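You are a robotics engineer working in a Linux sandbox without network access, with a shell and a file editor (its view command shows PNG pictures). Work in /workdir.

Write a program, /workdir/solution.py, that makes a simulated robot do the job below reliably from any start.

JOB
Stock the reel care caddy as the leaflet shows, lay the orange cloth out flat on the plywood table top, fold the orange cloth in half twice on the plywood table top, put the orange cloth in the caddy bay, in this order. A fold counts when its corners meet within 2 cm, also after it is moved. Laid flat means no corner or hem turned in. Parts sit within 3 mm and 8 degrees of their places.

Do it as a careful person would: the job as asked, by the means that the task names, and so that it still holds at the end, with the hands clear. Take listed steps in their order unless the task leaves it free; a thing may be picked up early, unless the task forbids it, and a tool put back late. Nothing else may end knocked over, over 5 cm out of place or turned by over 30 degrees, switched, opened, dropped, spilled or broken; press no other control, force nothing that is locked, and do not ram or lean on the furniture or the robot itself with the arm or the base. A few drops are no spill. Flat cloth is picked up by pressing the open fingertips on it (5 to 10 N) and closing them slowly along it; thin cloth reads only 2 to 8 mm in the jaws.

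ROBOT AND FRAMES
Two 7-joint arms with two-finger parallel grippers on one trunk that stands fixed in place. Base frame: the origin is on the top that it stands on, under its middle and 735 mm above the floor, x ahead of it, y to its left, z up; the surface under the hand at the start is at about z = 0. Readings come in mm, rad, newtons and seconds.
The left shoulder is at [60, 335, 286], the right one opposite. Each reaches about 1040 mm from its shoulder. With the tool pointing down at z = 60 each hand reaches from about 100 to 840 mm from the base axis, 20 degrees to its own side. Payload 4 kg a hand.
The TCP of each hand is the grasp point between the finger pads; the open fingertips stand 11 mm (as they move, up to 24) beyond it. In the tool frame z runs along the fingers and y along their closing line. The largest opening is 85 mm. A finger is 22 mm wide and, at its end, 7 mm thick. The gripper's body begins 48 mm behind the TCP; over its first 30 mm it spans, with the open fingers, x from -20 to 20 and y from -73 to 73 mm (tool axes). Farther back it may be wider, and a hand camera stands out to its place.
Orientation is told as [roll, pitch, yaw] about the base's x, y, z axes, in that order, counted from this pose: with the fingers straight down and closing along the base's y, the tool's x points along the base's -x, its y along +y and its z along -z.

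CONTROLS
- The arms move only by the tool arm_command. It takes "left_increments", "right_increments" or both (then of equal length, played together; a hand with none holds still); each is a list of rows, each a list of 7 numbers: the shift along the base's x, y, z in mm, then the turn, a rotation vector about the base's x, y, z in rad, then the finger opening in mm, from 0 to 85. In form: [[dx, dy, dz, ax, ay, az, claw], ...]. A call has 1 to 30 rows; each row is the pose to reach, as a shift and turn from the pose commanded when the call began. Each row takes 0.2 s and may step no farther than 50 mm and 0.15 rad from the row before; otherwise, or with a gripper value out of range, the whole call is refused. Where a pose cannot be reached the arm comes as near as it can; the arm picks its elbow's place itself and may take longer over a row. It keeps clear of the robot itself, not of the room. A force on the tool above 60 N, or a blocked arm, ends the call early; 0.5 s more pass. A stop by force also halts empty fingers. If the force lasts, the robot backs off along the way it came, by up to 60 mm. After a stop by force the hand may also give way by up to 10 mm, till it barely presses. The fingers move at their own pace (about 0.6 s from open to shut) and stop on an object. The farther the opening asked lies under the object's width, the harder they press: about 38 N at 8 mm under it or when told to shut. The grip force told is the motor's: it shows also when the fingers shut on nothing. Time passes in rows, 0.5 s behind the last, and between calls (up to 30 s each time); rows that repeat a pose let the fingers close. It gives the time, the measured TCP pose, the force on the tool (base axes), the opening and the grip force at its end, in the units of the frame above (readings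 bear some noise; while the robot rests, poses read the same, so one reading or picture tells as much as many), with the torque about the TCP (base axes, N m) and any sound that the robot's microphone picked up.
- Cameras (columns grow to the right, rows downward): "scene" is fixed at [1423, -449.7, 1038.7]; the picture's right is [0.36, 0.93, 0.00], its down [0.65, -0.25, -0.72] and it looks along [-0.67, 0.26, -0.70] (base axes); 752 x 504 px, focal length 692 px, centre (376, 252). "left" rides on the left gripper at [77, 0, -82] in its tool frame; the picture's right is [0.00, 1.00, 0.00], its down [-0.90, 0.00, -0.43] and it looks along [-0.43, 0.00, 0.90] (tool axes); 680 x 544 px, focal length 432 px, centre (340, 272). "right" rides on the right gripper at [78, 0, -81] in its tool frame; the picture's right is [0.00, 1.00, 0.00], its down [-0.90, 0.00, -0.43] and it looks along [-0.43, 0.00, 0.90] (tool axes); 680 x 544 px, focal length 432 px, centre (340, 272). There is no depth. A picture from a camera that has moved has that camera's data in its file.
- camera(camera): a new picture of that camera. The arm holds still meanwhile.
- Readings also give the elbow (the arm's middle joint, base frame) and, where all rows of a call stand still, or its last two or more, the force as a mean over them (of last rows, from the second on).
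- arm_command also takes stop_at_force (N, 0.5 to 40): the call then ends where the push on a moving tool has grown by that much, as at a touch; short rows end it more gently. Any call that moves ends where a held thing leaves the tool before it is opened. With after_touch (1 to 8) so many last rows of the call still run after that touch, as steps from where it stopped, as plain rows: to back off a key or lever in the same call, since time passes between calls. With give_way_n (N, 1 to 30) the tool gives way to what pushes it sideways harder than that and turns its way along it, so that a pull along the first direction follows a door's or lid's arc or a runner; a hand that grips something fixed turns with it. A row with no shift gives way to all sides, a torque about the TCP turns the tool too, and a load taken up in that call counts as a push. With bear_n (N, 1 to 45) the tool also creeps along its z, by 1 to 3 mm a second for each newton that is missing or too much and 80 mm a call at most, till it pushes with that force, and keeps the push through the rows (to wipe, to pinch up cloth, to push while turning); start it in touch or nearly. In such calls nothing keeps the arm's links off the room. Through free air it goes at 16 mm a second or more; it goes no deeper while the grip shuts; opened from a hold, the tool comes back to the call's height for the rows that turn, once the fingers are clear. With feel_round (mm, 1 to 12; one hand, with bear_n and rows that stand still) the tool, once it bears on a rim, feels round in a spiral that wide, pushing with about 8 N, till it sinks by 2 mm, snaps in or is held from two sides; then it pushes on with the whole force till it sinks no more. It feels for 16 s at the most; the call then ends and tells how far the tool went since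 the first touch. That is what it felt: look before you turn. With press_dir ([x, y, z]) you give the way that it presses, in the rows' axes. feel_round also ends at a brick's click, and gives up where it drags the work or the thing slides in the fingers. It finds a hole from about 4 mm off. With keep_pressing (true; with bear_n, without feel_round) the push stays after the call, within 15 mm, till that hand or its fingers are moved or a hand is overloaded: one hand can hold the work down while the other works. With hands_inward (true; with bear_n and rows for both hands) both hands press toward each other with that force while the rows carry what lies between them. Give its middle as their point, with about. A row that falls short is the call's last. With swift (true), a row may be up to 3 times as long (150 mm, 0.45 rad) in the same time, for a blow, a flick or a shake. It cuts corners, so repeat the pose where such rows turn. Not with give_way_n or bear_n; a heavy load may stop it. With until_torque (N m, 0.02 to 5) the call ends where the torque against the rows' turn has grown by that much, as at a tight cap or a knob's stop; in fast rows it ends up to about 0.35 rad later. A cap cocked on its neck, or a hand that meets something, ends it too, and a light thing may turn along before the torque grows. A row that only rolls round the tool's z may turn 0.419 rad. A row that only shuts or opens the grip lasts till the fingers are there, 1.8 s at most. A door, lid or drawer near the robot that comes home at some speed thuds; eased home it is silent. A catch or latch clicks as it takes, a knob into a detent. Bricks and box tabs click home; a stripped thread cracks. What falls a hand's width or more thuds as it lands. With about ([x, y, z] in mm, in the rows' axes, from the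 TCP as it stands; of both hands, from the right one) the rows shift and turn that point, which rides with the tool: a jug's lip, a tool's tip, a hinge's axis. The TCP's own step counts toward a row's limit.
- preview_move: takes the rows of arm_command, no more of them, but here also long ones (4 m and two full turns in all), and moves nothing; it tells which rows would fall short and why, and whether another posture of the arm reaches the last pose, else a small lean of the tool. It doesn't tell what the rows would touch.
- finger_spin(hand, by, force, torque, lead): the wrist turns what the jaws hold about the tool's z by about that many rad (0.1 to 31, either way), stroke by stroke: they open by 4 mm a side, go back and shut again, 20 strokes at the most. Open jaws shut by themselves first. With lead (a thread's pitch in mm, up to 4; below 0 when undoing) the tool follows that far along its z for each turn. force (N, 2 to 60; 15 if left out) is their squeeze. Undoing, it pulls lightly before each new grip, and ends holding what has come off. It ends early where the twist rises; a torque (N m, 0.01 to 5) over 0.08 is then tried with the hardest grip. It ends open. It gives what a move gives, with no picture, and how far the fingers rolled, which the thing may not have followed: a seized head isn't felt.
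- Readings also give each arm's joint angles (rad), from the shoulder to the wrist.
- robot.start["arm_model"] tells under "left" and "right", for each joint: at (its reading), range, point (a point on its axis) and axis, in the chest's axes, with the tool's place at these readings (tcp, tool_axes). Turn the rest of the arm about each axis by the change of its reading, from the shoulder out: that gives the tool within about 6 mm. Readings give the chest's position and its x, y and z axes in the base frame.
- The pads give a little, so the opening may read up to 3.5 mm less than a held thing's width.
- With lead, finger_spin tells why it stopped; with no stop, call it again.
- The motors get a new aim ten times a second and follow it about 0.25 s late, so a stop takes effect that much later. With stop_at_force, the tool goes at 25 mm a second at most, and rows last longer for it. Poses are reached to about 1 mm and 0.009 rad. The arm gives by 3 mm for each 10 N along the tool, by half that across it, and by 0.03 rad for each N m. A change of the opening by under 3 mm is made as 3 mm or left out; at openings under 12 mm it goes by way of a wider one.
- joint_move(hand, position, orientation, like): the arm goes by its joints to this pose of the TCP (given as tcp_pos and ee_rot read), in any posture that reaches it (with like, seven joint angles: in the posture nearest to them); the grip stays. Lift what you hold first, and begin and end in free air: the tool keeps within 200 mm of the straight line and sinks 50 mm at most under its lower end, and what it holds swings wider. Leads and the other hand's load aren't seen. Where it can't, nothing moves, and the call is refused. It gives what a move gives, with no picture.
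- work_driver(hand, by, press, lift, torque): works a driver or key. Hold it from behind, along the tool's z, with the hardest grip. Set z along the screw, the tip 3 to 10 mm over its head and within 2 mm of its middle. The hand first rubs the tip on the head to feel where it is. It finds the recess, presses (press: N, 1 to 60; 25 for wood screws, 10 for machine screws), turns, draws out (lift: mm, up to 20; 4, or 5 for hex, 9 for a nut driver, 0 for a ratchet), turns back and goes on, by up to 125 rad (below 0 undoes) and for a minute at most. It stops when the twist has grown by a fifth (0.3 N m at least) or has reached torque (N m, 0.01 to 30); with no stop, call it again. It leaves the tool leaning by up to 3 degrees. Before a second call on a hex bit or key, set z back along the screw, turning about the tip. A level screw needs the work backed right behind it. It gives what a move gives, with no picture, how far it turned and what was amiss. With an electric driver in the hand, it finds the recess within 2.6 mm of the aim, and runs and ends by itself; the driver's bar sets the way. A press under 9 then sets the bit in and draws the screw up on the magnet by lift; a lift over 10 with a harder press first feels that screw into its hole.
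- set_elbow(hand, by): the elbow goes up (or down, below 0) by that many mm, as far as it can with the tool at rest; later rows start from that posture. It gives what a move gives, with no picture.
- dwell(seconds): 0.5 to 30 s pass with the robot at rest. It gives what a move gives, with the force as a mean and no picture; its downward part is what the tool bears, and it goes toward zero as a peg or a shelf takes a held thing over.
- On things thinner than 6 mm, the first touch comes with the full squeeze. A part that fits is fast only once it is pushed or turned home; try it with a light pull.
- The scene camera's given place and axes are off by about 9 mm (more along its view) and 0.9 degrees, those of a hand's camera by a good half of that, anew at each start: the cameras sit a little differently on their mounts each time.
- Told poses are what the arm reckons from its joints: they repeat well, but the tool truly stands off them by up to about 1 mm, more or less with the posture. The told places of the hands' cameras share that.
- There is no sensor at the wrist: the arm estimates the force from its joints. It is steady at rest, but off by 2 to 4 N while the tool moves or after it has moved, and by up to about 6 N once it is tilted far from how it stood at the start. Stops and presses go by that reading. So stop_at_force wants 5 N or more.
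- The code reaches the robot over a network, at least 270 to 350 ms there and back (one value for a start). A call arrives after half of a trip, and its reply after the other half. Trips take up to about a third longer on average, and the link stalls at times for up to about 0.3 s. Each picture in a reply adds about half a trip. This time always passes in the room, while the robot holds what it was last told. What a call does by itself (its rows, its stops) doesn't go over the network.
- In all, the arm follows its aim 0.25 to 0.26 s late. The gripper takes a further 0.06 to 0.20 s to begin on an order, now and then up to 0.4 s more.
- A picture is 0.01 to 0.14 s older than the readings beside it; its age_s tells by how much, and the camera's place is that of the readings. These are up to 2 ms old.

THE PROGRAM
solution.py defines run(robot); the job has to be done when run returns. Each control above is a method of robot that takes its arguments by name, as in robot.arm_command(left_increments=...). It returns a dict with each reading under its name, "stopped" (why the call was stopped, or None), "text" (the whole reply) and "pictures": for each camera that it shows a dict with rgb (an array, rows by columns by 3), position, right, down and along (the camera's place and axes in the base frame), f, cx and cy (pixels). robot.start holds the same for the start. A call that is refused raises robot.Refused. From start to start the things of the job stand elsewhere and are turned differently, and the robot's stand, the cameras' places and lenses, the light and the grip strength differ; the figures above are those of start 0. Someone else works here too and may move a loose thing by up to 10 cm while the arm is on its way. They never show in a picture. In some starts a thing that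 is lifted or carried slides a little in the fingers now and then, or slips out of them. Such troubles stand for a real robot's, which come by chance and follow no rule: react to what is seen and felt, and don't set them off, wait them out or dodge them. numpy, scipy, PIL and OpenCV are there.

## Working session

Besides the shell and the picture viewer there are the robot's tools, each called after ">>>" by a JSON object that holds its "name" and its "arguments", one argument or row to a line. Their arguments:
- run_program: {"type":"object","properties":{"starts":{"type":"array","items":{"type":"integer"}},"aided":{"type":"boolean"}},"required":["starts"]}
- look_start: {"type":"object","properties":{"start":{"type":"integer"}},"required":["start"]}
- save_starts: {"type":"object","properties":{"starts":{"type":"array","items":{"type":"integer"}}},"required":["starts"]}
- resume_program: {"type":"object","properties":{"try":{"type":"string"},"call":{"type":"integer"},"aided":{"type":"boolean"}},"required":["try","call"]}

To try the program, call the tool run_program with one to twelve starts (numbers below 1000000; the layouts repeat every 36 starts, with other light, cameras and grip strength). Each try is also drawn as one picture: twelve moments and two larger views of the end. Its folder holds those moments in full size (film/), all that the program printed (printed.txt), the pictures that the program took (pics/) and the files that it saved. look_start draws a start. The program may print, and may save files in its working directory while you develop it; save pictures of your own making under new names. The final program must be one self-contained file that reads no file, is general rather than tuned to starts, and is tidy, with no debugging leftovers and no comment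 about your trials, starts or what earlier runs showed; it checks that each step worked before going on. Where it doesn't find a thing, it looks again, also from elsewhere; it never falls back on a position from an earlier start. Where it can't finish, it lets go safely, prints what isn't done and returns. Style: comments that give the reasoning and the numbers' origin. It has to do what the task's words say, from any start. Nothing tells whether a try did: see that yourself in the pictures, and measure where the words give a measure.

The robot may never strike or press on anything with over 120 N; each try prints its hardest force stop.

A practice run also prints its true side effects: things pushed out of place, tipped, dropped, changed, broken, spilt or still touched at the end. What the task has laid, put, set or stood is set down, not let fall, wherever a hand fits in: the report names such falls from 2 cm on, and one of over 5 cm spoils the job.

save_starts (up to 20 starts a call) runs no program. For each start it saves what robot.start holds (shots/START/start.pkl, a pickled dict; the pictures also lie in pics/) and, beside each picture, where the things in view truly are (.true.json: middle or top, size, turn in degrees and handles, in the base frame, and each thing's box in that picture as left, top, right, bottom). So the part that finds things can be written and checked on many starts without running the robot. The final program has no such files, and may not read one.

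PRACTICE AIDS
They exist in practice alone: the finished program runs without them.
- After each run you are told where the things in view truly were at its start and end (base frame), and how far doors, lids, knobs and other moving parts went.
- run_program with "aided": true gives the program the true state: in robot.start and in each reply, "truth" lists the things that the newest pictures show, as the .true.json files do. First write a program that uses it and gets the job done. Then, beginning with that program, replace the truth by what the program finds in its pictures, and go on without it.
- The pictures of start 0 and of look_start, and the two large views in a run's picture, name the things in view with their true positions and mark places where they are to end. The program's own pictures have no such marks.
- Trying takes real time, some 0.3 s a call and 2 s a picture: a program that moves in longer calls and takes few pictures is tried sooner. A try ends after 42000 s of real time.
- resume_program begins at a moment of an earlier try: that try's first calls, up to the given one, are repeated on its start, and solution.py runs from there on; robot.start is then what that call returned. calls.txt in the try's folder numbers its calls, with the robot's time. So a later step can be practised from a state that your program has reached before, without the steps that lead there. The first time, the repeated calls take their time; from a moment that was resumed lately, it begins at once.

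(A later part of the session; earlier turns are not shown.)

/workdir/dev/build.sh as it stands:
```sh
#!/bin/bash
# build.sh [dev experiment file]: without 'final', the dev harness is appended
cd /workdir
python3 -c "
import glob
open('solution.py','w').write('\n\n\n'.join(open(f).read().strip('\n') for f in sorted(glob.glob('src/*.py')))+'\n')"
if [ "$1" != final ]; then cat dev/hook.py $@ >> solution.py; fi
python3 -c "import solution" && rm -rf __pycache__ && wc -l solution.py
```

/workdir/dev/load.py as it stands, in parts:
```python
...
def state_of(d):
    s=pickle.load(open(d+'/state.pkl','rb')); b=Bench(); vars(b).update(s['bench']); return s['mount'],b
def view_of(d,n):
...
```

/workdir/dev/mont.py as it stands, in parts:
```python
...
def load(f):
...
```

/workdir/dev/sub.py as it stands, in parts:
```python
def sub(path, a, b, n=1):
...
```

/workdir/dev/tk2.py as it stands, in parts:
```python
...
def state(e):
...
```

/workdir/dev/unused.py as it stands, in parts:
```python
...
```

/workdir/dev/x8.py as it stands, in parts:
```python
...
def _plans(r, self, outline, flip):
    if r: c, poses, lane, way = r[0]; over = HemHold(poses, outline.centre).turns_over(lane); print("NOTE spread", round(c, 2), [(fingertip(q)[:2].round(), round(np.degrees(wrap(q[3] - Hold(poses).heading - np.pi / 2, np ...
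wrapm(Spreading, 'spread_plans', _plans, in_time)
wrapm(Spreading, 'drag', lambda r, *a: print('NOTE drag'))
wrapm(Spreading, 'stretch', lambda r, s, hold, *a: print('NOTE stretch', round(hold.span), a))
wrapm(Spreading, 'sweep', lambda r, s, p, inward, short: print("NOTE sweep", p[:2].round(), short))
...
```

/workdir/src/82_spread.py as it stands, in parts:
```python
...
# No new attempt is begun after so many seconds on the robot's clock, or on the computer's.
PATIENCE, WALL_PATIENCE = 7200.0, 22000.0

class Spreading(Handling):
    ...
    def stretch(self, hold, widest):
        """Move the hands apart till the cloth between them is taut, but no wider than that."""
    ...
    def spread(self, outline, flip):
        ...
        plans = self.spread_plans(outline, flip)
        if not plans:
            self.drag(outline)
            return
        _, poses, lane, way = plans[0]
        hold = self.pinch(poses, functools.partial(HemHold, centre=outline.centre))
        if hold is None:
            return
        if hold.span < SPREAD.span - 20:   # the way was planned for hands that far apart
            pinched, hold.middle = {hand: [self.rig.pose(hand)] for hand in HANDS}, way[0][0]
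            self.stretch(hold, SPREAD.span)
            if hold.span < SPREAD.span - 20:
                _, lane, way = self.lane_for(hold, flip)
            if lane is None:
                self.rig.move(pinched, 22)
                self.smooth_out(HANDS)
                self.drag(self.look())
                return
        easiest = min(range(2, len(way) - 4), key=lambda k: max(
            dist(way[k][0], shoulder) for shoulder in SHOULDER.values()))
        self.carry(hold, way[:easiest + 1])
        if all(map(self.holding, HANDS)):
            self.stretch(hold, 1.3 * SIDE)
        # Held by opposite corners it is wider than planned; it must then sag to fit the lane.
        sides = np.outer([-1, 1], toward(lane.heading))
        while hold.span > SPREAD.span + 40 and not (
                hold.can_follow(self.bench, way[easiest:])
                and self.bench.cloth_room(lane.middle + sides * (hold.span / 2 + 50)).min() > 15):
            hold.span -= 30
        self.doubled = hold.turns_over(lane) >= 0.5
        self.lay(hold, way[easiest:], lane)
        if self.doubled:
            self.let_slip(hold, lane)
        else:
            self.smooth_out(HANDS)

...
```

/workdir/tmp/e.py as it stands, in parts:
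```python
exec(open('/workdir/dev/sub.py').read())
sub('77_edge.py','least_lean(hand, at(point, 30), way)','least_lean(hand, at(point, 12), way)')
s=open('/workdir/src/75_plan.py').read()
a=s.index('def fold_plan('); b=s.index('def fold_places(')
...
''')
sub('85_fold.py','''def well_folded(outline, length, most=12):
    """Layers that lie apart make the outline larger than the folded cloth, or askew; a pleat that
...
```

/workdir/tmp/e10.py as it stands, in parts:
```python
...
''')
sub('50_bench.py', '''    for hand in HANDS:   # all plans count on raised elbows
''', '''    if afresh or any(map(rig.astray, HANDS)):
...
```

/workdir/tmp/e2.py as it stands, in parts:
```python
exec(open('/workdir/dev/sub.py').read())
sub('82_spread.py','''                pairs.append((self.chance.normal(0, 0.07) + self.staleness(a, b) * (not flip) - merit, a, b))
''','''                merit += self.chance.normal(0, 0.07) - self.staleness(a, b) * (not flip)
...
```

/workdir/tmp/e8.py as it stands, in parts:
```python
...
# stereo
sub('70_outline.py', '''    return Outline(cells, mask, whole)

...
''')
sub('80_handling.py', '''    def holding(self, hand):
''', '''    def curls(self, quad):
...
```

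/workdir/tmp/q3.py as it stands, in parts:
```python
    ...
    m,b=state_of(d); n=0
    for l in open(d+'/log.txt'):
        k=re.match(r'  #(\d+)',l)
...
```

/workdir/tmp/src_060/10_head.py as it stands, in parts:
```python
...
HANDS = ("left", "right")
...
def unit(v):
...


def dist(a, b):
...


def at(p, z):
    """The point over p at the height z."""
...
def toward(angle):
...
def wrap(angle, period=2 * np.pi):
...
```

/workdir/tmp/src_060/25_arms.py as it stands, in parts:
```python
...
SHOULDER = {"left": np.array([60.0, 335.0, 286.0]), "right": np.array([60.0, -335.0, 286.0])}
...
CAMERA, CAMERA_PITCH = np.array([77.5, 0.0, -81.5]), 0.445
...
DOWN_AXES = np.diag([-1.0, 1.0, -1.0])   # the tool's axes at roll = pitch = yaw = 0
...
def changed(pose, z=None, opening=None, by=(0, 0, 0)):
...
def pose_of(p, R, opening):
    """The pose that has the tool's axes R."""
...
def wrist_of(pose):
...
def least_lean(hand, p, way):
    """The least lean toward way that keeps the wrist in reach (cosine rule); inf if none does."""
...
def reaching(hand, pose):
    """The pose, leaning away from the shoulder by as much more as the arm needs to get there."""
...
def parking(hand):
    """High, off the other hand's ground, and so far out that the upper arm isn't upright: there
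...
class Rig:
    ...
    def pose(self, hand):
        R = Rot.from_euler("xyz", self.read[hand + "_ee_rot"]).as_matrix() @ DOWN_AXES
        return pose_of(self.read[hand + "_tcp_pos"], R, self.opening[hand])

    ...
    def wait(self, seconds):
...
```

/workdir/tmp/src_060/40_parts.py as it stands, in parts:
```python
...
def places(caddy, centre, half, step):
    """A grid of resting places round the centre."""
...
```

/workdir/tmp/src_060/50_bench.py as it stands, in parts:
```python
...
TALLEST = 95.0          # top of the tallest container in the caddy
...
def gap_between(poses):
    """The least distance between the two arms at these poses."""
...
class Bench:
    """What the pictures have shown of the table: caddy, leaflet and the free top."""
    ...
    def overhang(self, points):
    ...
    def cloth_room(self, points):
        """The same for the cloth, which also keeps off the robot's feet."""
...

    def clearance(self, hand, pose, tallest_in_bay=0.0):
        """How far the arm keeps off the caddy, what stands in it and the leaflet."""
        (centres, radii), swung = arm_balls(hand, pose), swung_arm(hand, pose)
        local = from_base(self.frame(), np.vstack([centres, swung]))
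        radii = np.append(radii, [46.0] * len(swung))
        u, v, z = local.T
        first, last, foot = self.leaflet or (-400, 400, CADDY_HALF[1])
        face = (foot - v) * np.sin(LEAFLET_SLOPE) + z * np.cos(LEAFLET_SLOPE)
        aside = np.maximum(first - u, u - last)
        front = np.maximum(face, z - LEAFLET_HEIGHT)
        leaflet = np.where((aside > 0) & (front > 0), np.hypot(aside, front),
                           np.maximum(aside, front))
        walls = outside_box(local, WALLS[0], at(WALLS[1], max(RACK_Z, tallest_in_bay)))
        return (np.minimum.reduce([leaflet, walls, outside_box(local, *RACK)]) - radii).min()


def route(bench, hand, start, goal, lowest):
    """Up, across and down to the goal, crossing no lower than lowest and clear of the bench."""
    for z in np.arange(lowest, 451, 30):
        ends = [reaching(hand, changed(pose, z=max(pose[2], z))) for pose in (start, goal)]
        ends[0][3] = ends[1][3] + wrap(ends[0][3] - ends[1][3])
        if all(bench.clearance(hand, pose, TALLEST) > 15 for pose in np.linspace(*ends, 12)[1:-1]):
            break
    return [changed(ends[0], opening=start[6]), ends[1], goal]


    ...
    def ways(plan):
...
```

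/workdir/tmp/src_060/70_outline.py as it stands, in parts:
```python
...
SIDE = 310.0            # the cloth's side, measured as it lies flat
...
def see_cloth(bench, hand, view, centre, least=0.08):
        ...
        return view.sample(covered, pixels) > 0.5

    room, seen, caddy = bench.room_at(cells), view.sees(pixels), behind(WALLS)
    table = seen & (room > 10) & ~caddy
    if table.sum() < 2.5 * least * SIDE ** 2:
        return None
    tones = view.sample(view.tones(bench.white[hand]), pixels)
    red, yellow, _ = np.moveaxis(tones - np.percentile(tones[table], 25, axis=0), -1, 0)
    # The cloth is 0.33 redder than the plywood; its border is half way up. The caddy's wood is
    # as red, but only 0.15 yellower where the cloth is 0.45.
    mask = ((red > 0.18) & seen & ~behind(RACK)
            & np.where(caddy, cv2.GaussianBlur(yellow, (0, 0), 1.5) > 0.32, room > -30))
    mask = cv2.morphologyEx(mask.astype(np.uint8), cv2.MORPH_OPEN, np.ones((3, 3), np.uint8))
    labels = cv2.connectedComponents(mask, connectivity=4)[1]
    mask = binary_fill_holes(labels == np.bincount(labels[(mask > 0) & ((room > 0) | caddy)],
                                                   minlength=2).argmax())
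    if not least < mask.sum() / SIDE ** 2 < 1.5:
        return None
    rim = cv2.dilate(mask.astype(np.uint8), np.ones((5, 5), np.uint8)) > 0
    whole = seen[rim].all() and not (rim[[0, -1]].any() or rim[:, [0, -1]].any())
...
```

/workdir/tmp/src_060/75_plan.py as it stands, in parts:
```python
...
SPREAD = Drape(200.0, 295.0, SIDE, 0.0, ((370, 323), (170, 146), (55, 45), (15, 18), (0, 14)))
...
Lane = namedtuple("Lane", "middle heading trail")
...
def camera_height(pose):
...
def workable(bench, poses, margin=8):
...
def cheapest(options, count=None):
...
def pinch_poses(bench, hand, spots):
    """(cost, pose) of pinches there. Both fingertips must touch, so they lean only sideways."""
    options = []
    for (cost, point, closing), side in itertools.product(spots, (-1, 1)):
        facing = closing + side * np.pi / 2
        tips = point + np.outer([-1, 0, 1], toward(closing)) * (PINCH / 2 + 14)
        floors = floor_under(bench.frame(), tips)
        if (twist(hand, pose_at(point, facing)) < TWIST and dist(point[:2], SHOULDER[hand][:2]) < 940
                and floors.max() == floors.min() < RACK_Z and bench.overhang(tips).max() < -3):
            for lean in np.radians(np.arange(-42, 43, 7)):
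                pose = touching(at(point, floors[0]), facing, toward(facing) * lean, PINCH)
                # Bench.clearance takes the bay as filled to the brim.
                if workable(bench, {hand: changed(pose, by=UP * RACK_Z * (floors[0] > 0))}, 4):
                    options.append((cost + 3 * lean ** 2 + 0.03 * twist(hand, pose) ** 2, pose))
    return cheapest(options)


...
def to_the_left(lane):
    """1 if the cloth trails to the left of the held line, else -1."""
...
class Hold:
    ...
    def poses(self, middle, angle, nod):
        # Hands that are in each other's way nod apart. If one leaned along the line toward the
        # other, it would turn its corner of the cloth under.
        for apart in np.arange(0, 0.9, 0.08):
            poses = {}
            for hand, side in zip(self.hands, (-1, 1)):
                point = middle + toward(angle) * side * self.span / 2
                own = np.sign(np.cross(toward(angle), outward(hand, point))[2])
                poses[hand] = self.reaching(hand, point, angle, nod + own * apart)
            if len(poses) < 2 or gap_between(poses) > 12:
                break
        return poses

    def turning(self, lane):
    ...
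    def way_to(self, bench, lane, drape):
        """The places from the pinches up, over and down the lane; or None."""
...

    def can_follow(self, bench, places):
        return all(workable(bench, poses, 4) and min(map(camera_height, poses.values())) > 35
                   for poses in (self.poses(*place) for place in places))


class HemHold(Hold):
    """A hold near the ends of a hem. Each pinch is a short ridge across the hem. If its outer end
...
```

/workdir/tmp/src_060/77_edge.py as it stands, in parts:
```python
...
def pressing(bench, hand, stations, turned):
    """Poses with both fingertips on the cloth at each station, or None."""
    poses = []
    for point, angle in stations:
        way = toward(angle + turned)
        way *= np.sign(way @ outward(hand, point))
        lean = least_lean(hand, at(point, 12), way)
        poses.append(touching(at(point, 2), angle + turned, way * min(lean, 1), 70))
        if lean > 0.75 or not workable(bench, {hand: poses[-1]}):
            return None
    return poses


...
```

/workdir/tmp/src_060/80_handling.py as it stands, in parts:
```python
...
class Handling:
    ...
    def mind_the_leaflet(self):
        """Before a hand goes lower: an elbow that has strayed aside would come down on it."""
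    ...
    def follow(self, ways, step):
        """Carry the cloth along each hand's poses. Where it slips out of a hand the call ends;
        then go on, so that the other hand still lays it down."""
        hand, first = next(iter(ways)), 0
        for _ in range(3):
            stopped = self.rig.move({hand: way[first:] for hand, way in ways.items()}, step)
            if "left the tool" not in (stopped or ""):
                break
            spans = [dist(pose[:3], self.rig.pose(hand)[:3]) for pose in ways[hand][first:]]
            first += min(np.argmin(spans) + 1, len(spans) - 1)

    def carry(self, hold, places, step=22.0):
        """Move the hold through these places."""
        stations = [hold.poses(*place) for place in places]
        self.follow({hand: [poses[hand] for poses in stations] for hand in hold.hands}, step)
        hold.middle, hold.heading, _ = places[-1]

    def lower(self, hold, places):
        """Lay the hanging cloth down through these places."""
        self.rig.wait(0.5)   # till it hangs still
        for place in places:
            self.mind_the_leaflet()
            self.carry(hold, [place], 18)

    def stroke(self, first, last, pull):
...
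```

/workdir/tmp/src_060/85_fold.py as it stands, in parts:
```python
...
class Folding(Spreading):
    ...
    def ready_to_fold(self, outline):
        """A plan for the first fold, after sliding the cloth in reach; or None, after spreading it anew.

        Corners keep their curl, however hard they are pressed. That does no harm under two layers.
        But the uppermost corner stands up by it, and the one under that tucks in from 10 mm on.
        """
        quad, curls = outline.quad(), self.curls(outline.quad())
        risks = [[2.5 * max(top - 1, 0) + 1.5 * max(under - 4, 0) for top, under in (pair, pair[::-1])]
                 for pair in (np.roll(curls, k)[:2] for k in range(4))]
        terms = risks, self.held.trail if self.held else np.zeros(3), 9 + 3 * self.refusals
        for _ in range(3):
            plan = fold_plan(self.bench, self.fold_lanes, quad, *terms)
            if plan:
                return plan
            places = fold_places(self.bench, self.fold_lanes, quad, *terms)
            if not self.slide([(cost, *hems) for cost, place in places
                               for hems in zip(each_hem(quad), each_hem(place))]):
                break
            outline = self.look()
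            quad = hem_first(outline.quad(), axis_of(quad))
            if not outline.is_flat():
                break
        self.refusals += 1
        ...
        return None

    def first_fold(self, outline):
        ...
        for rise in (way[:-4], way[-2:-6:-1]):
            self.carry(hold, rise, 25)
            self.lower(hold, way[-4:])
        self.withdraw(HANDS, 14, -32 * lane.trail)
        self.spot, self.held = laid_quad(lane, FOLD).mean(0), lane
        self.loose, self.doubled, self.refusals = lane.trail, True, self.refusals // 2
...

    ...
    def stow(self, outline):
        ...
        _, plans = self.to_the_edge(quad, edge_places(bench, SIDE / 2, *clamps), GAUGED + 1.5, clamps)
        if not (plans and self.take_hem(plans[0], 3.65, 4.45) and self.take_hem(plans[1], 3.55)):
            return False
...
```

```bash
cd /workdir; cat > tmp/e1.py <<'E'
exec(open('/workdir/dev/sub.py').read())
# 1
sub('77_edge.py', "        lean = least_lean(hand, at(point, 12), way)\n",
    "        lean = least_lean(hand, at(point, 12) + 8 * way, way)   # the TCP is up to 8 mm farther out\n")
# 2
sub('50_bench.py', '''    def clearance(self, hand, pose, tallest_in_bay=0.0):
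        """How far the arm keeps off the caddy, what stands in it and the leaflet."""''',
'''    def clearance(self, hand, pose, tallest_in_bay=0.0, leeway=0.0):
        """How far the arm keeps off the caddy, what stands in it, and the leaflet with that leeway."""''')
sub('50_bench.py', "np.minimum.reduce([leaflet, walls,", "np.minimum.reduce([leaflet - leeway, walls,")
sub('50_bench.py', '''        if all(bench.clearance(hand, pose, TALLEST) > 15 for pose in np.linspace(*ends, 12)[1:-1]):
''', '''        # The open fingers stand 50 mm to either side: on a slope one of them could hook the leaflet.
        if all(bench.clearance(hand, pose, TALLEST, 45) > 15 for pose in np.linspace(*ends, 24)[1:-1]):
''')
# 3
sub('75_plan.py', '''        for apart in np.arange(0, 0.9, 0.08):
            poses = {}
''', '''        options = []
        for apart in np.arange(0, 0.9, 0.08):
            poses = {}
''')
sub('75_plan.py', '''            if len(poses) < 2 or gap_between(poses) > 12:
                break
        return poses
''', '''            gap = gap_between(poses) if len(poses) > 1 else np.inf
            if gap > 12:
                return poses
            options.append((10 * apart - gap, poses))
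        return cheapest(options)[0][1]
''')
sub('75_plan.py', '''    def can_follow(self, bench, places):
        return all(workable(bench, poses, 4) and min(map(camera_height, poses.values())) > 35
                   for poses in (self.poses(*place) for place in places))
''', '''    def can_follow(self, bench, places, margin=4):
        """Whether both arms can take these places, with cameras and forearms off the table."""
        return all(workable(bench, poses, margin)
                   and all(camera_height(pose) > 35 and wrist_of(pose)[2] > 140 for pose in poses.values())
                   for poses in (self.poses(*place) for place in places))
''')
sub('82_spread.py', '''        if hold.span < SPREAD.span - 20:   # the way was planned for hands that far apart
            pinched, hold.middle = {hand: [self.rig.pose(hand)] for hand in HANDS}, way[0][0]
            self.stretch(hold, SPREAD.span)
            if hold.span < SPREAD.span - 20:
''', '''
        def fits(places):   # with the span that they have now; the arm's balls are 8 mm too large
            return hold.can_follow(self.bench, places, -8)

        if hold.span < SPREAD.span - 20 or not fits(way):   # it was planned for hands that far apart
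            pinched, hold.middle = {hand: [self.rig.pose(hand)] for hand in HANDS}, way[0][0]
            self.stretch(hold, max(hold.span, SPREAD.span))
            if hold.span < SPREAD.span - 20 or not fits(way):
''')
sub('82_spread.py', '''        if all(map(self.holding, HANDS)):
            self.stretch(hold, 1.3 * SIDE)
        # Held by opposite corners it is wider than planned; it must then sag to fit the lane.
        sides = np.outer([-1, 1], toward(lane.heading))
        while hold.span > SPREAD.span + 40 and not (
                hold.can_follow(self.bench, way[easiest:])
                and self.bench.cloth_room(lane.middle + sides * (hold.span / 2 + 50)).min() > 15):
            hold.span -= 30
''', '''        safe, sides = hold.span, np.outer([-1, 1], toward(lane.heading))
        if all(map(self.holding, HANDS)):
            self.stretch(hold, 1.3 * SIDE)
        # Held by opposite corners it is wider than planned; it must then sag to fit the lane.
        while hold.span > SPREAD.span + 40 and self.bench.cloth_room(
                lane.middle + sides * (hold.span / 2 + 50)).min() < 15:
            hold.span -= 30
        while hold.span != safe and not fits(way[easiest:]):
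            hold.span = max(hold.span - 15, safe)
''')
# 5
sub('85_fold.py', '''        Corners keep their curl, however hard they are pressed. That does no harm under two layers.
        But the uppermost corner stands up by it, and the one under that tucks in from 10 mm on.
        """
        quad, curls = outline.quad(), self.curls(outline.quad())
        risks = [[2.5 * max(top - 1, 0) + 1.5 * max(under - 4, 0) for top, under in (pair, pair[::-1])]
                 for pair in (np.roll(curls, k)[:2] for k in range(4))]
''', '''        Corners keep their curl, however hard they are pressed. That does no harm in the second layer
        from below. The uppermost corner stands up by it, and the other two tuck in from 10 mm on.
        """
        quad, curls = outline.quad(), self.curls(outline.quad())
        risks = [[2.5 * max(top - 1, 0) + 1.5 * (max(under - 4, 0) + max(lowest - 4, 0))
                  for top, under, lowest in ((a, b, d), (b, a, c))]
                 for a, b, c, d in (np.roll(curls, k) for k in range(4))]
''')
# 6
sub('85_fold.py', "3.65, 4.45", "3.65, 4.65")
# 7
sub('80_handling.py', '''        """Carry the cloth along each hand's poses. Where it slips out of a hand the call ends;
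        then go on, so that the other hand still lays it down."""
''', '''        """Carry the cloth along each hand's poses; False if an arm has met something. Where the cloth
        slips out of a hand the call ends too; then go on, so that the other still lays it down."""
''')
sub('80_handling.py', '''            if "left the tool" not in (stopped or ""):
                break
            spans = [dist(pose[:3], self.rig.pose(hand)[:3]) for pose in ways[hand][first:]]
            first += min(np.argmin(spans) + 1, len(spans) - 1)
''', '''            if "left the tool" not in (stopped or ""):
                return not stopped
            spans = [dist(pose[:3], self.rig.pose(hand)[:3]) for pose in ways[hand][first:]]
            first += min(np.argmin(spans) + 1, len(spans) - 1)
        return True
''')
sub('80_handling.py', '''        """Move the hold through these places."""
        stations = [hold.poses(*place) for place in places]
        self.follow({hand: [poses[hand] for poses in stations] for hand in hold.hands}, step)
        hold.middle, hold.heading, _ = places[-1]
''', '''        """The same for the hold and these places."""
        stations = [hold.poses(*place) for place in places]
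        hold.middle, hold.heading, _ = places[-1]
        return self.follow({hand: [poses[hand] for poses in stations] for hand in hold.hands}, step)
''')
sub('80_handling.py', '''        """Lay the hanging cloth down through these places."""
        self.rig.wait(0.5)   # till it hangs still
        for place in places:
            self.mind_the_leaflet()
            self.carry(hold, [place], 18)
''', '''        """The same for laying the hanging cloth down."""
        self.rig.wait(0.5)   # till it hangs still
        for place in places:
            self.mind_the_leaflet()
            if not self.carry(hold, [place], 18):
                return False
        return True
''')
sub('85_fold.py', '''            self.carry(hold, rise, 25)
            self.lower(hold, way[-4:])
''', '''            self.carry(hold, rise, 25)
            if not self.lower(hold, way[-4:]):
                break
''')
E
python3 tmp/e1.py; cat tmp/r2.py; grep -n "sliding_room\|overhang" src/*.py | cut -c1-150; sed -n 1,60p dev/dry2.py
```

```text
exec(open('/workdir/dev/load.py').read())
p=pic_of('runs/060_start3/c219.pkl')['read']; print({k:np.round(v,2) for k,v in p.items() if k.startswith(('left_','right_')) and ('elbow' in k or 'joint' in k or 'rot' in k or 'pos' in k)})
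for run,q in (('20',[[739.33, -23.23], [819.51, -327.06], [972.32, -290.37], [891.13, 19.8]]),('34',[[645.86, -66.45], [787.48, -350.38], [925.27, -274.42], [780.24, 1.89]]),('3',[[701.12, 15.2], [845.28, -270.32], [984.41, -198.76], [843.58, 84.88]])):
    s=pickle.load(open(f'runs/060_start{run}/state_end.pkl','rb')); b=Bench(); vars(b).update(s['bench'])
    places=edge_places(b,SIDE,(0,folding_over)); print(run,'places',[(round(c,1),int(x[:2,0].mean())) for c,x in places])
    quad=hem_first(np.array([at(x,2) for x in q]),np.array([0,1.,0]))
    jobs=[(c,quad,t) for c,t in at_the_edge(b,places,JUT)]
    fs=list(itertools.islice(free_slides(b,jobs),60)); print(' free',len(fs),[(round(c,1),int(t[:2,0].mean())) for c,t,_ in fs[:6]])
    for c,t,st in fs[:1]:
        for turned in np.radians(np.arange(0,360,30)):
            o=[]
            for point,angle in st:
                way=toward(angle+turned); way*=np.sign(way@outward('right',point)); lean=least_lean('right',at(point,12),way)
                pose=touching(at(point,2),angle+turned,way*min(lean,1),70)
                o.append('%.2f/%d%s'%(lean,dist(wrist_of(pose),SHOULDER['right']),'' if workable(b,{'right':pose}) else '!'))
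            print('  ',round(np.degrees(turned)),' '.join(o[::2]))
src/50_bench.py:158:    def overhang(self, points):
src/50_bench.py:193:    def sliding_room(self, points):
src/50_bench.py:195:        return self.cloth_room(points + np.maximum(self.overhang(points) + 90, 0)[..., None] * self.edge[1])
src/75_plan.py:69:                and floors.max() == floors.min() < RACK_Z and bench.overhang(tips).max() < -3):
src/77_edge.py:64:        room, jut = bench.sliding_room(swept).min(1), bench.overhang(swept).max(1)
src/77_edge.py:163:        depth = (bench.overhang(tip) - 2.5 - 11 * abs(np.sin(yaw))) / (axis @ bench.edge[1])
src/77_edge.py:184:    costs = np.where([bench.sliding_room(border_of(quad, 10)).min() > -10 for quad in quads], 0, np.inf)
src/77_edge.py:195:    return [(cost, rectangle(hem + inward * (bench.overhang(hem) - jut), inward, length, SIDE / 2))
src/85_fold.py:113:            juts = bench.overhang(quad[:2])
"""dry2.py start...: the cloth pipeline against a mock robot and a kinematic cloth"""
exec(open('/workdir/dev/mock.py').read())
exec(open('/workdir/dev/maps.py').read().split('\n',1)[1])
exec(open('/workdir/src/90_run.py').read())
_rep=Mock.rep
def rep(s):
    r=_rep(s)
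    for h in HANDS: r[h+'_elbow']=[0,0,900]; r[h+'_joint angles']=[0]*7; r[h+'_gripper_width']=max(s.w[h],4.0)
    return r
Mock.rep=rep
G={}
def draw(q,c): poly(G['b'],G['im'],q,c,1)
def timed(owner,name):
    f=owner[name] if isinstance(owner,dict) else getattr(owner,name)
    def g(*a,**k):
        t=time.process_time(); c=G['m'].clock; r=f(*a,**k); print('  %s cpu %.1f sim %.0f'%(name,time.process_time()-t,G['m'].clock-c), '-> None' if r is None and name[0]!='_' else ''); return r
    owner.__setitem__(name,g) if isinstance(owner,dict) else setattr(owner,name,g)
def view_of_(self,spot,height,short=0.2):
    hand=nearer_hand(spot)
    for height in range(height,601,40):
        pose=overlook(hand,spot,height,short)
        if pose is not None and self.bench.clearance(hand,pose)>15 and self.alone(hand,pose): return None
    print('!! no view of',spot)
Handling.view_of=view_of_
def look(self,height=560):
    ol=polygon(np.array([at(p,2) for p in G['q']])); self.spot=ol.centre; self.view_of(self.spot,height); return ol
Handling.look=look
_ti=Outline.turned_in
def ti(self):
    r=_ti(self)
    if r==[] and G['spreads']<int(os.environ.get('N',1)): return [(self.quad()[0],unit(self.centre-self.quad()[0]),24)]
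    return r
Outline.turned_in=ti
rng=np.random.default_rng(int(os.environ.get('SEED',0)))
def jitter(q,mm,rad): c=q.mean(0); return (q-c)@turn(rng.normal(0,rad)).T+c+at(rng.normal(0,mm,2),0)
_lay=Spreading.lay
def lay(self,hold,way,lane):
    _lay(self,hold,way,lane); G['spreads']+=1; q=laid_quad(lane,SPREAD)
    if self.doubled: q[:2]+=lane.trail*45
    G['q']=jitter(q,6,0.04); draw(G['q'],(0,140,255)); print('  laid',lane,self.doubled, 'lead %.2f awk %.1f'%(hold.lead(lane),hold.awkwardness(lane,SPREAD)))
Spreading.lay=lay
_fp=fold_plan
def fold_plan(*a):
    G['plan']=r=_fp(*a); return r
_pinch=Handling.pinch
def pinch(self,poses,kind=Hold):
    r=_pinch(self,poses,kind); print('  pinch',*[p[:2].round() for p in poses.values()])
    if kind is RidgeHold: lane=G['plan'][1]; G['q']=jitter(laid_quad(lane,FOLD),3,0.02); draw(G['q'],(0,160,0)); print('  fold lane',lane,'end',G['plan'][3])
    return r
Handling.pinch=pinch
_slide=Handling.slide
def slide(self,jobs):
    r=_slide(self,jobs)
    if r: G['q']=jitter(r[0],2.5,0.03); draw(G['q'],(255,0,255)); print('  slid to',r[0].mean(0),'turn %.2f'%r[1])
    return r
Handling.slide=slide
_sp=slide_plan
def slide_plan(b,jobs):
    r=_sp(b,jobs)
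    if r: cv2.polylines(G['im'],[np.array([px(b,p[:3]) for p in r[1]])],False,(255,0,255),1); print('  slide',r[0],len(r[1]),'lean %.2f'%max(np.hypot(*p[4:6]) for p in r[1]))
```

```bash
cd /workdir; cat > tmp/e2.py <<'E'
exec(open('/workdir/dev/sub.py').read())
sub('70_outline.py', '''    # The cloth is 0.33 redder than the plywood; its border''', '''    near = room > -30
    if bench.edge is not None:   # the map may have notches there
        near |= np.abs(bench.overhang(cells) + 30) < 60
    # The cloth is 0.33 redder than the plywood; its border''')
sub('70_outline.py', "> 0.32, room > -30))", "> 0.32, near))")
E
python3 tmp/e2.py; python3 tmp/r2.py | cut -c1-200 | grep -v '!.*!.*!' ; for s in 0 5; do SEED=1 N=1 timeout 250 python3 dev/dry2.py $s 2>&1 | tail -32 | cut -c1-170; done
```

```text
{}
20 places [(np.float64(0.8), 692), (np.float64(1.4), 712), (np.float64(1.4), 732), (np.float64(2.2), 752), (np.float64(2.2), 772)]
 free 60 [(np.float64(2.3), 692), (np.float64(2.3), 692), (np.float64(2.3), 692), (np.float64(2.4), 692), (np.float64(2.4), 692), (np.float64(2.4), 692)]
   30 0.78/706 0.64/708 0.50/709 0.32/712 0.06/713! 0.00/683 0.00/653 0.00/635
   210 0.78/706 0.64/708 0.50/709 0.32/712 0.06/713! 0.00/683 0.00/653 0.00/635
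   300 0.50/708 0.47/709 0.33/712 0.17/715! 0.03/713! 0.00/683 0.00/653 0.00/635
34 places [(np.float64(0.8), 680), (np.float64(1.4), 700), (np.float64(1.4), 720), (np.float64(1.4), 740), (np.float64(2.2), 760), (np.float64(2.2), 780)]
 free 60 [(np.float64(1.7), 680), (np.float64(1.7), 740), (np.float64(1.7), 740), (np.float64(1.7), 740), (np.float64(1.7), 680), (np.float64(1.7), 680)]
   0 inf/725! inf/718! 0.29/712 0.00/694 0.00/659 0.00/632 0.00/622
   120 0.32/712 0.25/713! 0.09/714! 0.00/694 0.00/659 0.00/632 0.00/622
   150 inf/780! inf/767! 0.30/712 0.00/694 0.00/659 0.00/632 0.00/622
   180 inf/725! inf/718! 0.29/712 0.00/694 0.00/659 0.00/632 0.00/622
   300 0.32/712 0.25/713! 0.09/714! 0.00/694 0.00/659 0.00/632 0.00/622
   330 inf/780! inf/767! 0.30/712 0.00/694 0.00/659 0.00/632 0.00/622
3 places [(np.float64(0.8), 688), (np.float64(1.4), 708), (np.float64(1.4), 728), (np.float64(2.2), 748), (np.float64(2.2), 768), (np.float64(2.2), 788)]
 free 60 [(np.float64(2.1), 688), (np.float64(2.1), 688), (np.float64(2.2), 688), (np.float64(2.2), 688), (np.float64(2.3), 688), (np.float64(2.3), 688)]
   30 0.70/706 0.64/707 0.56/708 0.44/710 0.27/712 0.04/712 0.00/684 0.00/655 0.00/636 0.00/629
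   210 0.70/706 0.64/707 0.56/708 0.44/710 0.27/712 0.04/712 0.00/684 0.00/655 0.00/636 0.00/629
   240 0.44/709 0.41/709 0.35/711 0.26/713! 0.15/716! 0.02/712 0.00/684 0.00/655 0.00/636 0.00/629
   270 0.44/709 0.42/709 0.34/711 0.24/714! 0.13/716! 0.02/712 0.00/684 0.00/655 0.00/636 0.00/629
   300 0.72/706 0.67/706 0.49/709 0.31/712 0.16/715! 0.02/712 0.00/684 0.00/655 0.00/636 0.00/629
  first_fold cpu 5.7 sim 52 -> None
  tidy cpu 0.0 sim 0 
  spread_plans cpu 3.5 sim 0 
  pinch [709. -20.] [ 833. -238.]
  laid Lane(middle=array([650., -50.,   0.]), heading=np.float64(-1.5707963267948966), trail=array([ 1.,  0., -0.])) False lead 0.01 awk 0.0
  tidy cpu 0.0 sim 0 
  curl view z 240  curl view z 240  curl view z 240  curl view z 240  curls ['nr', 'fr', 'fl', 'nl'] [0. 0. 0. 0.]
  fold_plan cpu 3.8 sim 0 
  pinch [792.  93.] [ 785. -193.]
  fold lane Lane(middle=array([790., -50.,   0.]), heading=np.float64(-1.5707963267948966), trail=array([-1., -0.,  0.])) end [ 0. -1.  0.]
  first_fold cpu 4.4 sim 37 -> None
  tidy cpu 0.0 sim 0 
  spread_plans cpu 1.8 sim 0 
  pinch [790.  74.] [ 793. -173.]
  laid Lane(middle=array([930., -70.,   0.]), heading=np.float64(-1.5707963267948966), trail=array([-1., -0.,  0.])) False lead 0.49 awk 0.0
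  tidy cpu 0.0 sim 0 
  curl view z 240  curl view z 240  curl view z 240  curl view z 240  curls ['nr', 'fr', 'fl', 'nl'] [0. 0. 0. 0.]
  fold_plan cpu 2.8 sim 0 
  pinch [792.  76.] [ 784. -210.]
  fold lane Lane(middle=array([790., -50.,   0.]), heading=np.float64(-1.5707963267948966), trail=array([-1., -0.,  0.])) end [ 0. -1.  0.]
  first_fold cpu 3.7 sim 63 
  slide right 16 lean 0.00
  slid to [ 685.1  -262.93    0.  ] turn 0.01
  clamp 0.4 right take [ 645.25 -430.03    6.66   -0.38    0.6     1.24   50.  ] u 223 loose [-1.   -0.01  0.  ]
  second_fold cpu 0.6 sim 43 
  edge_places cpu 1.0 sim 0 
  slide right 23 lean 0.00
  slid to [ 425.11 -344.46    0.  ] turn 1.65
  clamp 0.0 right take [ 354.18 -428.44    6.99   -0.01    0.02    1.36   50.  ] u -20 loose [-0.91 -1.08  0.  ]
  clamp 0.0 right take [ 411.69 -428.44    6.99   -0.01    0.02    1.36   50.  ] u -20 loose [-0.91 -1.08  0.  ]
  stow cpu 1.9 sim 70 
steps left [] clock 420 calls 140
  first_fold cpu 2.5 sim 36 -> None
  tidy cpu 0.0 sim 0 
  spread_plans cpu 3.1 sim 0 
  pinch [ 634. -133.] [ 799. -313.]
  laid Lane(middle=array([610., -70.,   0.]), heading=np.float64(-1.5707963267948966), trail=array([ 1.,  0., -0.])) False lead 0.01 awk 0.0
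  tidy cpu 0.0 sim 0 
  curl view z 240  curl view z 240  curl view z 240  curl view z 240  curls ['nl', 'nr', 'fr', 'fl'] [0. 0. 0. 0.]
  fold_plan cpu 3.7 sim 0 
  pinch [749.  70.] [ 752. -206.]
  fold lane Lane(middle=array([ 710., -210.,    0.]), heading=np.float64(-0.7853981633974483), trail=array([ 0.71,  0.71, -0.  ])) end [ 0.71 -0.71  0.  ]
  first_fold cpu 4.3 sim 38 -> None
  tidy cpu 0.0 sim 0 
  spread_plans cpu 1.4 sim 0 
  pinch [ 633. -114.] [ 798. -298.]
  laid Lane(middle=array([610., -70.,   0.]), heading=np.float64(-1.5707963267948966), trail=array([ 1.,  0., -0.])) False lead 0.13 awk 0.0
  tidy cpu 0.0 sim 0 
  curl view z 240  curl view z 240  curl view z 240  curl view z 240  curls ['nl', 'nr', 'fr', 'fl'] [0. 0. 0. 0.]
  fold_plan cpu 3.4 sim 0 
  pinch [747.  65.] [ 754. -211.]
  fold lane Lane(middle=array([ 710., -210.,    0.]), heading=np.float64(-0.7853981633974483), trail=array([ 0.71,  0.71, -0.  ])) end [ 0.71 -0.71  0.  ]
  first_fold cpu 4.1 sim 65 
  slide right 13 lean 0.21
  slid to [ 694.84 -262.36    0.  ] turn -0.77
  clamp 0.7 right take [ 698.85 -430.16    6.41   -0.4     0.67    1.21   50.  ] u 302 loose [1.   0.02 0.  ]
  second_fold cpu 0.5 sim 42 
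  edge_places cpu 0.7 sim 0 
  slide right 28 lean 0.00
  slid to [ 335.02 -344.66    0.  ] turn -1.56
  clamp 0.0 right take [ 394.25 -428.43    6.99   -0.08    0.11    1.36   50.  ] u -71 loose [ 1.03 -0.98  0.  ]
  clamp 0.0 right take [ 336.76 -428.55    6.99   -0.08    0.11    1.36   50.  ] u -71 loose [ 1.03 -0.98  0.  ]
  stow cpu 1.5 sim 73 
steps left [] clock 421 calls 140
```

```bash
cd /workdir; sed -i "s/least_lean('right',at(point,12),way)/least_lean('right',at(point,12)+8*way,way)/" tmp/r2.py; python3 tmp/r2.py | cut -c1-200 | grep -v '!.*!.*!' ; for s in 15 31; do SEED=2 N=2 timeout 280 python3 dev/dry2.py $s 2>&1 | tail -16 | cut -c1-170; done; python3 dev/unused.py; awk 'length>109' src/*.py
```

```text
{}
20 places [(np.float64(0.8), 692), (np.float64(1.4), 712), (np.float64(1.4), 732), (np.float64(2.2), 752), (np.float64(2.2), 772)]
 free 60 [(np.float64(2.3), 692), (np.float64(2.3), 692), (np.float64(2.3), 692), (np.float64(2.4), 692), (np.float64(2.4), 692), (np.float64(2.4), 692)]
   30 0.82/703 0.68/704 0.53/706 0.34/708 0.08/710 0.00/683 0.00/653 0.00/635
   210 0.82/703 0.68/704 0.53/706 0.34/708 0.08/710 0.00/683 0.00/653 0.00/635
   240 0.43/702 0.39/703 0.31/705 0.20/708 0.06/707 0.00/683 0.00/653 0.00/635
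   270 0.40/702 0.37/703 0.28/705 0.17/708 0.05/705 0.00/683 0.00/653 0.00/635
   300 0.53/702 0.49/703 0.36/705 0.20/708 0.05/706 0.00/683 0.00/653 0.00/635
34 places [(np.float64(0.8), 680), (np.float64(1.4), 700), (np.float64(1.4), 720), (np.float64(1.4), 740), (np.float64(2.2), 760), (np.float64(2.2), 780)]
 free 60 [(np.float64(1.7), 680), (np.float64(1.7), 740), (np.float64(1.7), 740), (np.float64(1.7), 740), (np.float64(1.7), 680), (np.float64(1.7), 680)]
   0 inf/725! inf/718! 0.32/711 0.00/694 0.00/659 0.00/632 0.00/622
   30 0.28/707 0.23/708 0.11/709 0.00/694 0.00/659 0.00/632 0.00/622
   120 0.35/707 0.27/708 0.11/709 0.00/694 0.00/659 0.00/632 0.00/622
   150 inf/780! inf/767! 0.33/711 0.00/694 0.00/659 0.00/632 0.00/622
   180 inf/725! inf/718! 0.32/711 0.00/694 0.00/659 0.00/632 0.00/622
   210 0.28/707 0.23/708 0.11/709 0.00/694 0.00/659 0.00/632 0.00/622
   240 0.22/707 0.18/708 0.09/707 0.00/694 0.00/659 0.00/632 0.00/622
   270 0.23/707 0.19/708 0.09/707 0.00/694 0.00/659 0.00/632 0.00/622
   300 0.35/707 0.27/708 0.11/709 0.00/694 0.00/659 0.00/632 0.00/622
   330 inf/780! inf/767! 0.33/711 0.00/694 0.00/659 0.00/632 0.00/622
3 places [(np.float64(0.8), 688), (np.float64(1.4), 708), (np.float64(1.4), 728), (np.float64(2.2), 748), (np.float64(2.2), 768), (np.float64(2.2), 788)]
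 free 60 [(np.float64(2.1), 688), (np.float64(2.1), 688), (np.float64(2.2), 688), (np.float64(2.2), 688), (np.float64(2.3), 688), (np.float64(2.3), 688)]
   30 0.74/701 0.68/702 0.59/703 0.47/706 0.30/709 0.07/709 0.00/684 0.00/655 0.00/636 0.00/629
   210 0.74/701 0.68/702 0.59/703 0.47/706 0.30/709 0.07/709 0.00/684 0.00/655 0.00/636 0.00/629
   240 0.47/700 0.44/701 0.38/703 0.29/705 0.18/708 0.05/706 0.00/684 0.00/655 0.00/636 0.00/629
   270 0.47/700 0.45/701 0.37/703 0.27/705 0.16/708 0.04/705 0.00/684 0.00/655 0.00/636 0.00/629
   300 0.76/701 0.71/702 0.52/703 0.34/706 0.18/708 0.05/706 0.00/684 0.00/655 0.00/636 0.00/629
  slid to [ 425.24 -585.4     0.  ] turn 1.04
  slide right 3 lean 0.00
  slid to [ 423.11 -587.52    0.  ] turn 0.03
  slide right 3 lean 0.00
  slid to [ 427.36 -583.29    0.  ] turn 0.05
  slide right 3 lean 0.00
  slid to [ 423.11 -587.52    0.  ] turn -0.03
  clamp 0.0 right take [ 316.43 -712.37    6.95   -0.87    1.06    0.86   50.  ] u 423 loose [ 0.74 -0.67  0.  ]
  second_fold cpu 1.3 sim 83 
  edge_places cpu 0.5 sim 0 
  slide right 22 lean 0.00
  slid to [ 268.68 -543.77    0.  ] turn -1.59
  clamp 0.0 right take [ 261.13 -655.16    6.99   -0.8     0.97    0.95   50.  ] u 283 loose [ 0.   -1.45  0.  ]
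  clamp 0.0 right take [ 220.4  -614.28    6.99   -0.8     0.97    0.95   50.  ] u 283 loose [ 0.   -1.45  0.  ]
  stow cpu 1.3 sim 69 
steps left [] clock 530 calls 185
  first_fold cpu 1.9 sim 63 
  slide right 19 lean 0.00
  slid to [ 375.22 -676.06    0.  ] turn 1.33
  slide right 3 lean 0.00
  slid to [ 377.34 -673.94    0.  ] turn 0.05
  slide right 3 lean 0.00
  slid to [ 373.1  -678.18    0.  ] turn -0.02
  clamp 0.5 right take [ 262.13 -800.62    6.66   -1.06    1.25    0.58   50.  ] u 403 loose [ 0.74 -0.68  0.  ]
  second_fold cpu 1.0 sim 75 
  edge_places cpu 2.3 sim 0 
  slide right 22 lean 0.00
  slid to [ 162.02 -578.16    0.  ] turn -1.59
  clamp 0.5 right take [ 151.68 -688.17    6.95   -0.89    1.08    0.82   50.  ] u 183 loose [ 0.01 -1.44  0.  ]
  clamp 0.4 right take [ 113.75 -648.65    6.99   -0.8     0.97    0.95   50.  ] u 183 loose [ 0.01 -1.44  0.  ]
  stow cpu 3.2 sim 70 
steps left [] clock 553 calls 186
local folding_over {'bench'}
local gauging {'axis', 'depth', 'tip', 'length', 'bench', 'aside'}
local lead {'lane'}
local awkwardness {'lane', 'drape'}
```

```bash
cd /workdir; cat > tmp/q4.py <<'E'
import sys,re
exec(open('/workdir/dev/load.py').read())
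def old(bench, hand, start, goal, lowest):
    for z in np.arange(lowest, 451, 30):
        ends = [reaching(hand, changed(pose, z=max(pose[2], z))) for pose in (start, goal)]
        ends[0][3] = ends[1][3] + wrap(ends[0][3] - ends[1][3])
        if all(bench.clearance(hand, pose, TALLEST) > 15 for pose in np.linspace(*ends, 12)[1:-1]):
            break
    return [changed(ends[0], opening=start[6]), ends[1], goal]
for d in sys.argv[1:]:
    m,b=state_of(d); print(d)
    ps={h:[parking(h)] for h in HANDS}
    for f in sorted(glob.glob(d+'/c*.pkl')):
        p=pickle.load(open(f,'rb')); h=p['cam']
        if h in HANDS:
            r=p['read']; R=Rot.from_euler("xyz", r[h + "_ee_rot"]).as_matrix() @ DOWN_AXES; q=pose_of(r[h+'_tcp_pos'],R,85)
            if q[2]>125: ps[h].append(q)
    for h in HANDS:
        o=[]; t=time.process_time()
        for a,g in zip(ps[h],ps[h][1:]):
            o.append('%d/%d'%(old(b,h,a,g,130)[1][2],route(b,h,a,g,130)[1][2]))
        print(' ',h,'seq',' '.join(o))
        o=[]
        for g in ps[h][1::2]:
            o.append('%d/%d'%(old(b,h,parking(h),g,130)[1][2],route(b,h,parking(h),g,130)[1][2]))
        print(' ',h,'park',' '.join(o),'%.1fs'%(time.process_time()-t))
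E
python3 tmp/q4.py runs/060_start31 runs/060_start15 runs/060_start2 runs/060_start5
```

```text
runs/060_start31Traceback (most recent call last):
  File "/workdir/tmp/q4.py", line 16, in <module>
    r=p['read']; R=Rot.from_euler("xyz", r[h + "_ee_rot"]).as_matrix() @ DOWN_AXES; q=pose_of(r[h+'_tcp_pos'],R,85)
                                         ~^^^^^^^^^^^^^^^
KeyError: 'left_ee_rot'
```

```bash
cd /workdir; python3 - <<'E'
s=open('tmp/q4.py').read()
s=s.replace("""r=p['read']; R=Rot.from_euler("xyz", r[h + "_ee_rot"]).as_matrix() @ DOWN_AXES; q=pose_of(r[h+'_tcp_pos'],R,85)""",
"""A=np.array([p['right'],p['down'],p['along']]); T=np.array([[0,1,0],[-.903,0,-.43],[-.43,0,.903]]); R=A.T@T; q=pose_of(np.array(p['position'])-R@CAMERA,R,85)""")
open('tmp/q4.py','w').write(s)
E
python3 tmp/q4.py runs/060_start31 runs/060_start15 runs/060_start2 runs/060_start5
```

```text
runs/060_start31
  left seq 454/454 260/260 320/320 240/240 290/290 290/290 137/137 136/136 136/136 136/136 137/137 137/137 136/136 136/136 136/136 136/136 290/290
  left park 454/454 320/320 290/290 137/220 136/220 137/220 136/250 136/250 290/290 0.2s
  right seq 453/453 260/260 319/319 240/240 494/494 493/493 135/135 135/135 136/136 136/136 135/135 456/456 456/456 457/457 514/514 480/480 480/480 480/480 481/481 484/484 480/480 484/484 480/480 483/483 480/480
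  right park 453/453 319/319 494/494 135/135 136/136 135/135 456/456 514/514 480/480 481/481 480/480 480/480 480/480 0.2s
runs/060_start15
  left seq 454/454 260/260 320/320 240/240 136/136 135/135
  left park 454/454 320/320 136/190 0.1s
  right seq 453/453 259/259 320/320 240/240 300/300 493/493 493/493 290/290 289/289 136/136 136/136 135/135 136/136 135/160 135/160 135/160 135/160 136/160 135/160 135/160 136/160 456/456 456/456 456/456 456/456 456/456 455/455 456/456 456/456 456/456 151/151 150/150 140/140 141/141 133/133 133/133 141/141 141/141 296/296 497/497 256/256 496/496 256/256 497/497 255/255 497/497 215/215 256/256 261/261 261/261 262/262 261/261 261/261 262/262 461/461
  right park 453/453 320/320 300/300 493/493 289/289 136/136 136/136 135/135 135/135 135/135 136/136 456/456 456/456 455/455 456/456 151/151 140/140 133/133 141/141 296/296 256/256 256/256 255/255 215/215 261/261 262/262 261/261 461/461 0.5s
runs/060_start2
  left seq 453/453 260/260 320/320 240/240 490/490 451/451 130/250 130/280 134/250 134/134 256/256
  left park 453/453 320/320 490/490 130/190 134/190 256/256 0.1s
  right seq 452/452 259/259 320/320 240/240 490/490 290/290 289/289 135/135 135/135 136/136 135/135 135/135 136/136 135/135 135/135 136/136 135/135 135/135 136/136 136/136 135/135 452/452 453/453 456/456 454/454 453/453 136/136 136/136 130/130 130/130 456/456 297/297 256/256 255/255 216/216 256/256 215/215
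  right park 452/452 320/320 490/490 289/289 135/135 135/135 136/136 135/135 135/135 136/136 135/135 453/453 454/454 136/136 130/130 456/456 256/256 216/216 215/215 0.3s
runs/060_start5
  left seq 454/454 260/260 320/320 240/240 493/493 134/220 133/250 137/220 137/137 257/257
  left park 454/454 320/320 493/493 133/190 137/190 0.1s
  right seq 453/453 260/260 319/319 240/240 492/492 290/290 290/290 136/136 135/135 136/136 135/135 136/136 135/135 135/135 136/136 135/135 135/135 136/136 135/135 136/136 135/135 453/453 456/456 456/456 456/456 455/455 456/456 141/141 141/141 133/133 133/133 296/296 494/494 256/256 497/497 256/256 497/497 256/256 497/497 256/256 497/497 255/255 255/255 215/215 255/255 215/215 497/497
  right park 453/453 319/319 492/492 290/290 135/135 135/135 135/135 136/136 135/135 135/135 135/135 456/456 456/456 456/456 141/141 133/133 494/494 497/497 497/497 497/497 497/497 255/255 255/255 497/497 0.4s
```

```bash
cd /workdir; sed -i 's/PATIENCE, WALL_PATIENCE = 7200.0, 22000.0/PATIENCE, WALL_PATIENCE = 7200.0, 12000.0/' src/82_spread.py; sed -n '/    def spread(self/,/    def let_slip/p' src/82_spread.py; dev/build.sh final; grep -n "print(" solution.py; rm -rf tmp/src_061; cp -r src tmp/src_061; cp solution.py tmp/solution_061.py; df -h /workdir | tail -1
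```

```text
    def spread(self, outline, flip):
        """Hang the cloth from two pinches, stretch it and lay it down."""
        plans = self.spread_plans(outline, flip)
        if not plans:
            self.drag(outline)
            return
        _, poses, lane, way = plans[0]
        hold = self.pinch(poses, functools.partial(HemHold, centre=outline.centre))
        if hold is None:
            return

        def fits(places):   # with the span that they have now; the arm's balls are 8 mm too large
            return hold.can_follow(self.bench, places, -8)

        if hold.span < SPREAD.span - 20 or not fits(way):   # it was planned for hands that far apart
            pinched, hold.middle = {hand: [self.rig.pose(hand)] for hand in HANDS}, way[0][0]
            self.stretch(hold, max(hold.span, SPREAD.span))
            if hold.span < SPREAD.span - 20 or not fits(way):
                _, lane, way = self.lane_for(hold, flip)
            if lane is None:
                self.rig.move(pinched, 22)
                self.smooth_out(HANDS)
                self.drag(self.look())
                return
        easiest = min(range(2, len(way) - 4), key=lambda k: max(
            dist(way[k][0], shoulder) for shoulder in SHOULDER.values()))
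        self.carry(hold, way[:easiest + 1])
        safe, sides = hold.span, np.outer([-1, 1], toward(lane.heading))
        if all(map(self.holding, HANDS)):
            self.stretch(hold, 1.3 * SIDE)
        # Held by opposite corners it is wider than planned; it must then sag to fit the lane.
        while hold.span > SPREAD.span + 40 and self.bench.cloth_room(
                lane.middle + sides * (hold.span / 2 + 50)).min() < 15:
            hold.span -= 30
        while hold.span != safe and not fits(way[easiest:]):
            hold.span = max(hold.span - 15, safe)
        self.doubled = hold.turns_over(lane) >= 0.5
        self.lay(hold, way[easiest:], lane)
        if self.doubled:
            self.let_slip(hold, lane)
        else:
            self.smooth_out(HANDS)

    def let_slip(self, hold, lane):
2763 solution.py
2761:        print(f"Not done: {', '.join(steps)} ({trouble})")
/dev/vda        252G  8.5G   73G  11% /
```

```bash
cd /workdir; cat > tmp/q5.py <<'E'
import sys,re,ast
exec(open('/workdir/dev/load.py').read())
from numpy import array
for d in sys.argv[1:]:
    s=pickle.load(open(d+'/state.pkl','rb')); b=Bench(); vars(b).update(s['bench'])
    lane=None; hold=None; o=[]
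    for l in open(d+'/log.txt'):
        if l.startswith('NOTE spread'):
            lane=eval(l[l.index('Lane('):l.index(' over')]); lane=lane._replace(trail=unit(lane.trail)); over=float(l.split()[-1])
        elif l.startswith('NOTE pinch True') and lane is not None:
            ps=ast.literal_eval(l[l.index('[['):])
            if len(ps)==2:
                poses=dict(zip(HANDS,map(np.array,ps))); hold=HemHold(poses,np.zeros(3)); hold.side=-over*to_the_left(lane); hold.span=max(hold.span-40,200)
        elif l.startswith('NOTE stretch') and '403' in l and hold is not None:
            span=float(l.split()[2]); p=hold.span; way=hold.way_to(b,lane,SPREAD)
            if way is None: o.append('[noway]')
            else:
                f0=hold.can_follow(b,way,-8); e=min(range(2, len(way) - 4), key=lambda k: max(dist(way[k][0], sh) for sh in SHOULDER.values()))
                hold.span=span; f1=hold.can_follow(b,way[e:],-8); o.append('%d%s>%d%s'%(p,'' if f0 else '!',span,'' if f1 else '!'))
            hold=lane=None
    print(d[5:],' '.join(o))
E
python3 tmp/q5.py runs/060_start* runs/058_start*
```

```text
060_start12 200>199 200>215 202>214 200>186 200>204 200>218 205>203
060_start15 200>245 200>196 200>208 200>224 200>208 200>188 209>217 202>220
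060_start2 200>194 200!>155! 200>196 208>221
060_start20 200>167! [noway] 212>272 205>211 210>216 201>215 206>214
060_start22 200>196 200>220 209>218
060_start26 200>173! 200>174 200>213 200>220 200>207 211>262 200>203 200>214 204>221
060_start29 200>196 200>239
060_start3 200>192 200!>219 216>219 210>221 200>198 200>203 200>250
060_start31 
060_start34 200>181 204!>237 210>217 215>217 200>218
060_start5 200>283 200>211 200>218
060_start8 200>190 200>218 200>209 200>207 211>262 [noway] 210>216
058_start0 200>246 200>267 [noway] 200>152 201>295 200>228 205>228 [noway]
058_start10 200>156 204>220 204>266 209>254! 200!>195 200>220
058_start13 200>170! 200>199 200>186 200>171 200>186 200>186 200>155 205>228 214>222 208>218
058_start15 200>240 200>219 200>204 206>217 200>186 200>194 211>223 200>199 201>203
058_start17 200>163 200>213 200>218 200>214 210>213 212>219 210>205 216>293
058_start19 200>180 200>245 200>206 200>189 205>228 200>219 209!>220! 201>217
058_start2 200>183 200>172 200>228 212>221 200>187 206>218 204>218 210>219
058_start24 200>155! 200>139 200>233 203>210 200>202 210>226 200>150 200>186
058_start3 200>207 209>219 200>179
058_start31 200>138! 213>367 200>195 200>216 200>217 206>230 208>219 211>241
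058_start6 200>260 200>188 209>219 200>139!
058_start9 200>158! 200>217 200>174 200>227 212>251 206>225 200>220
```

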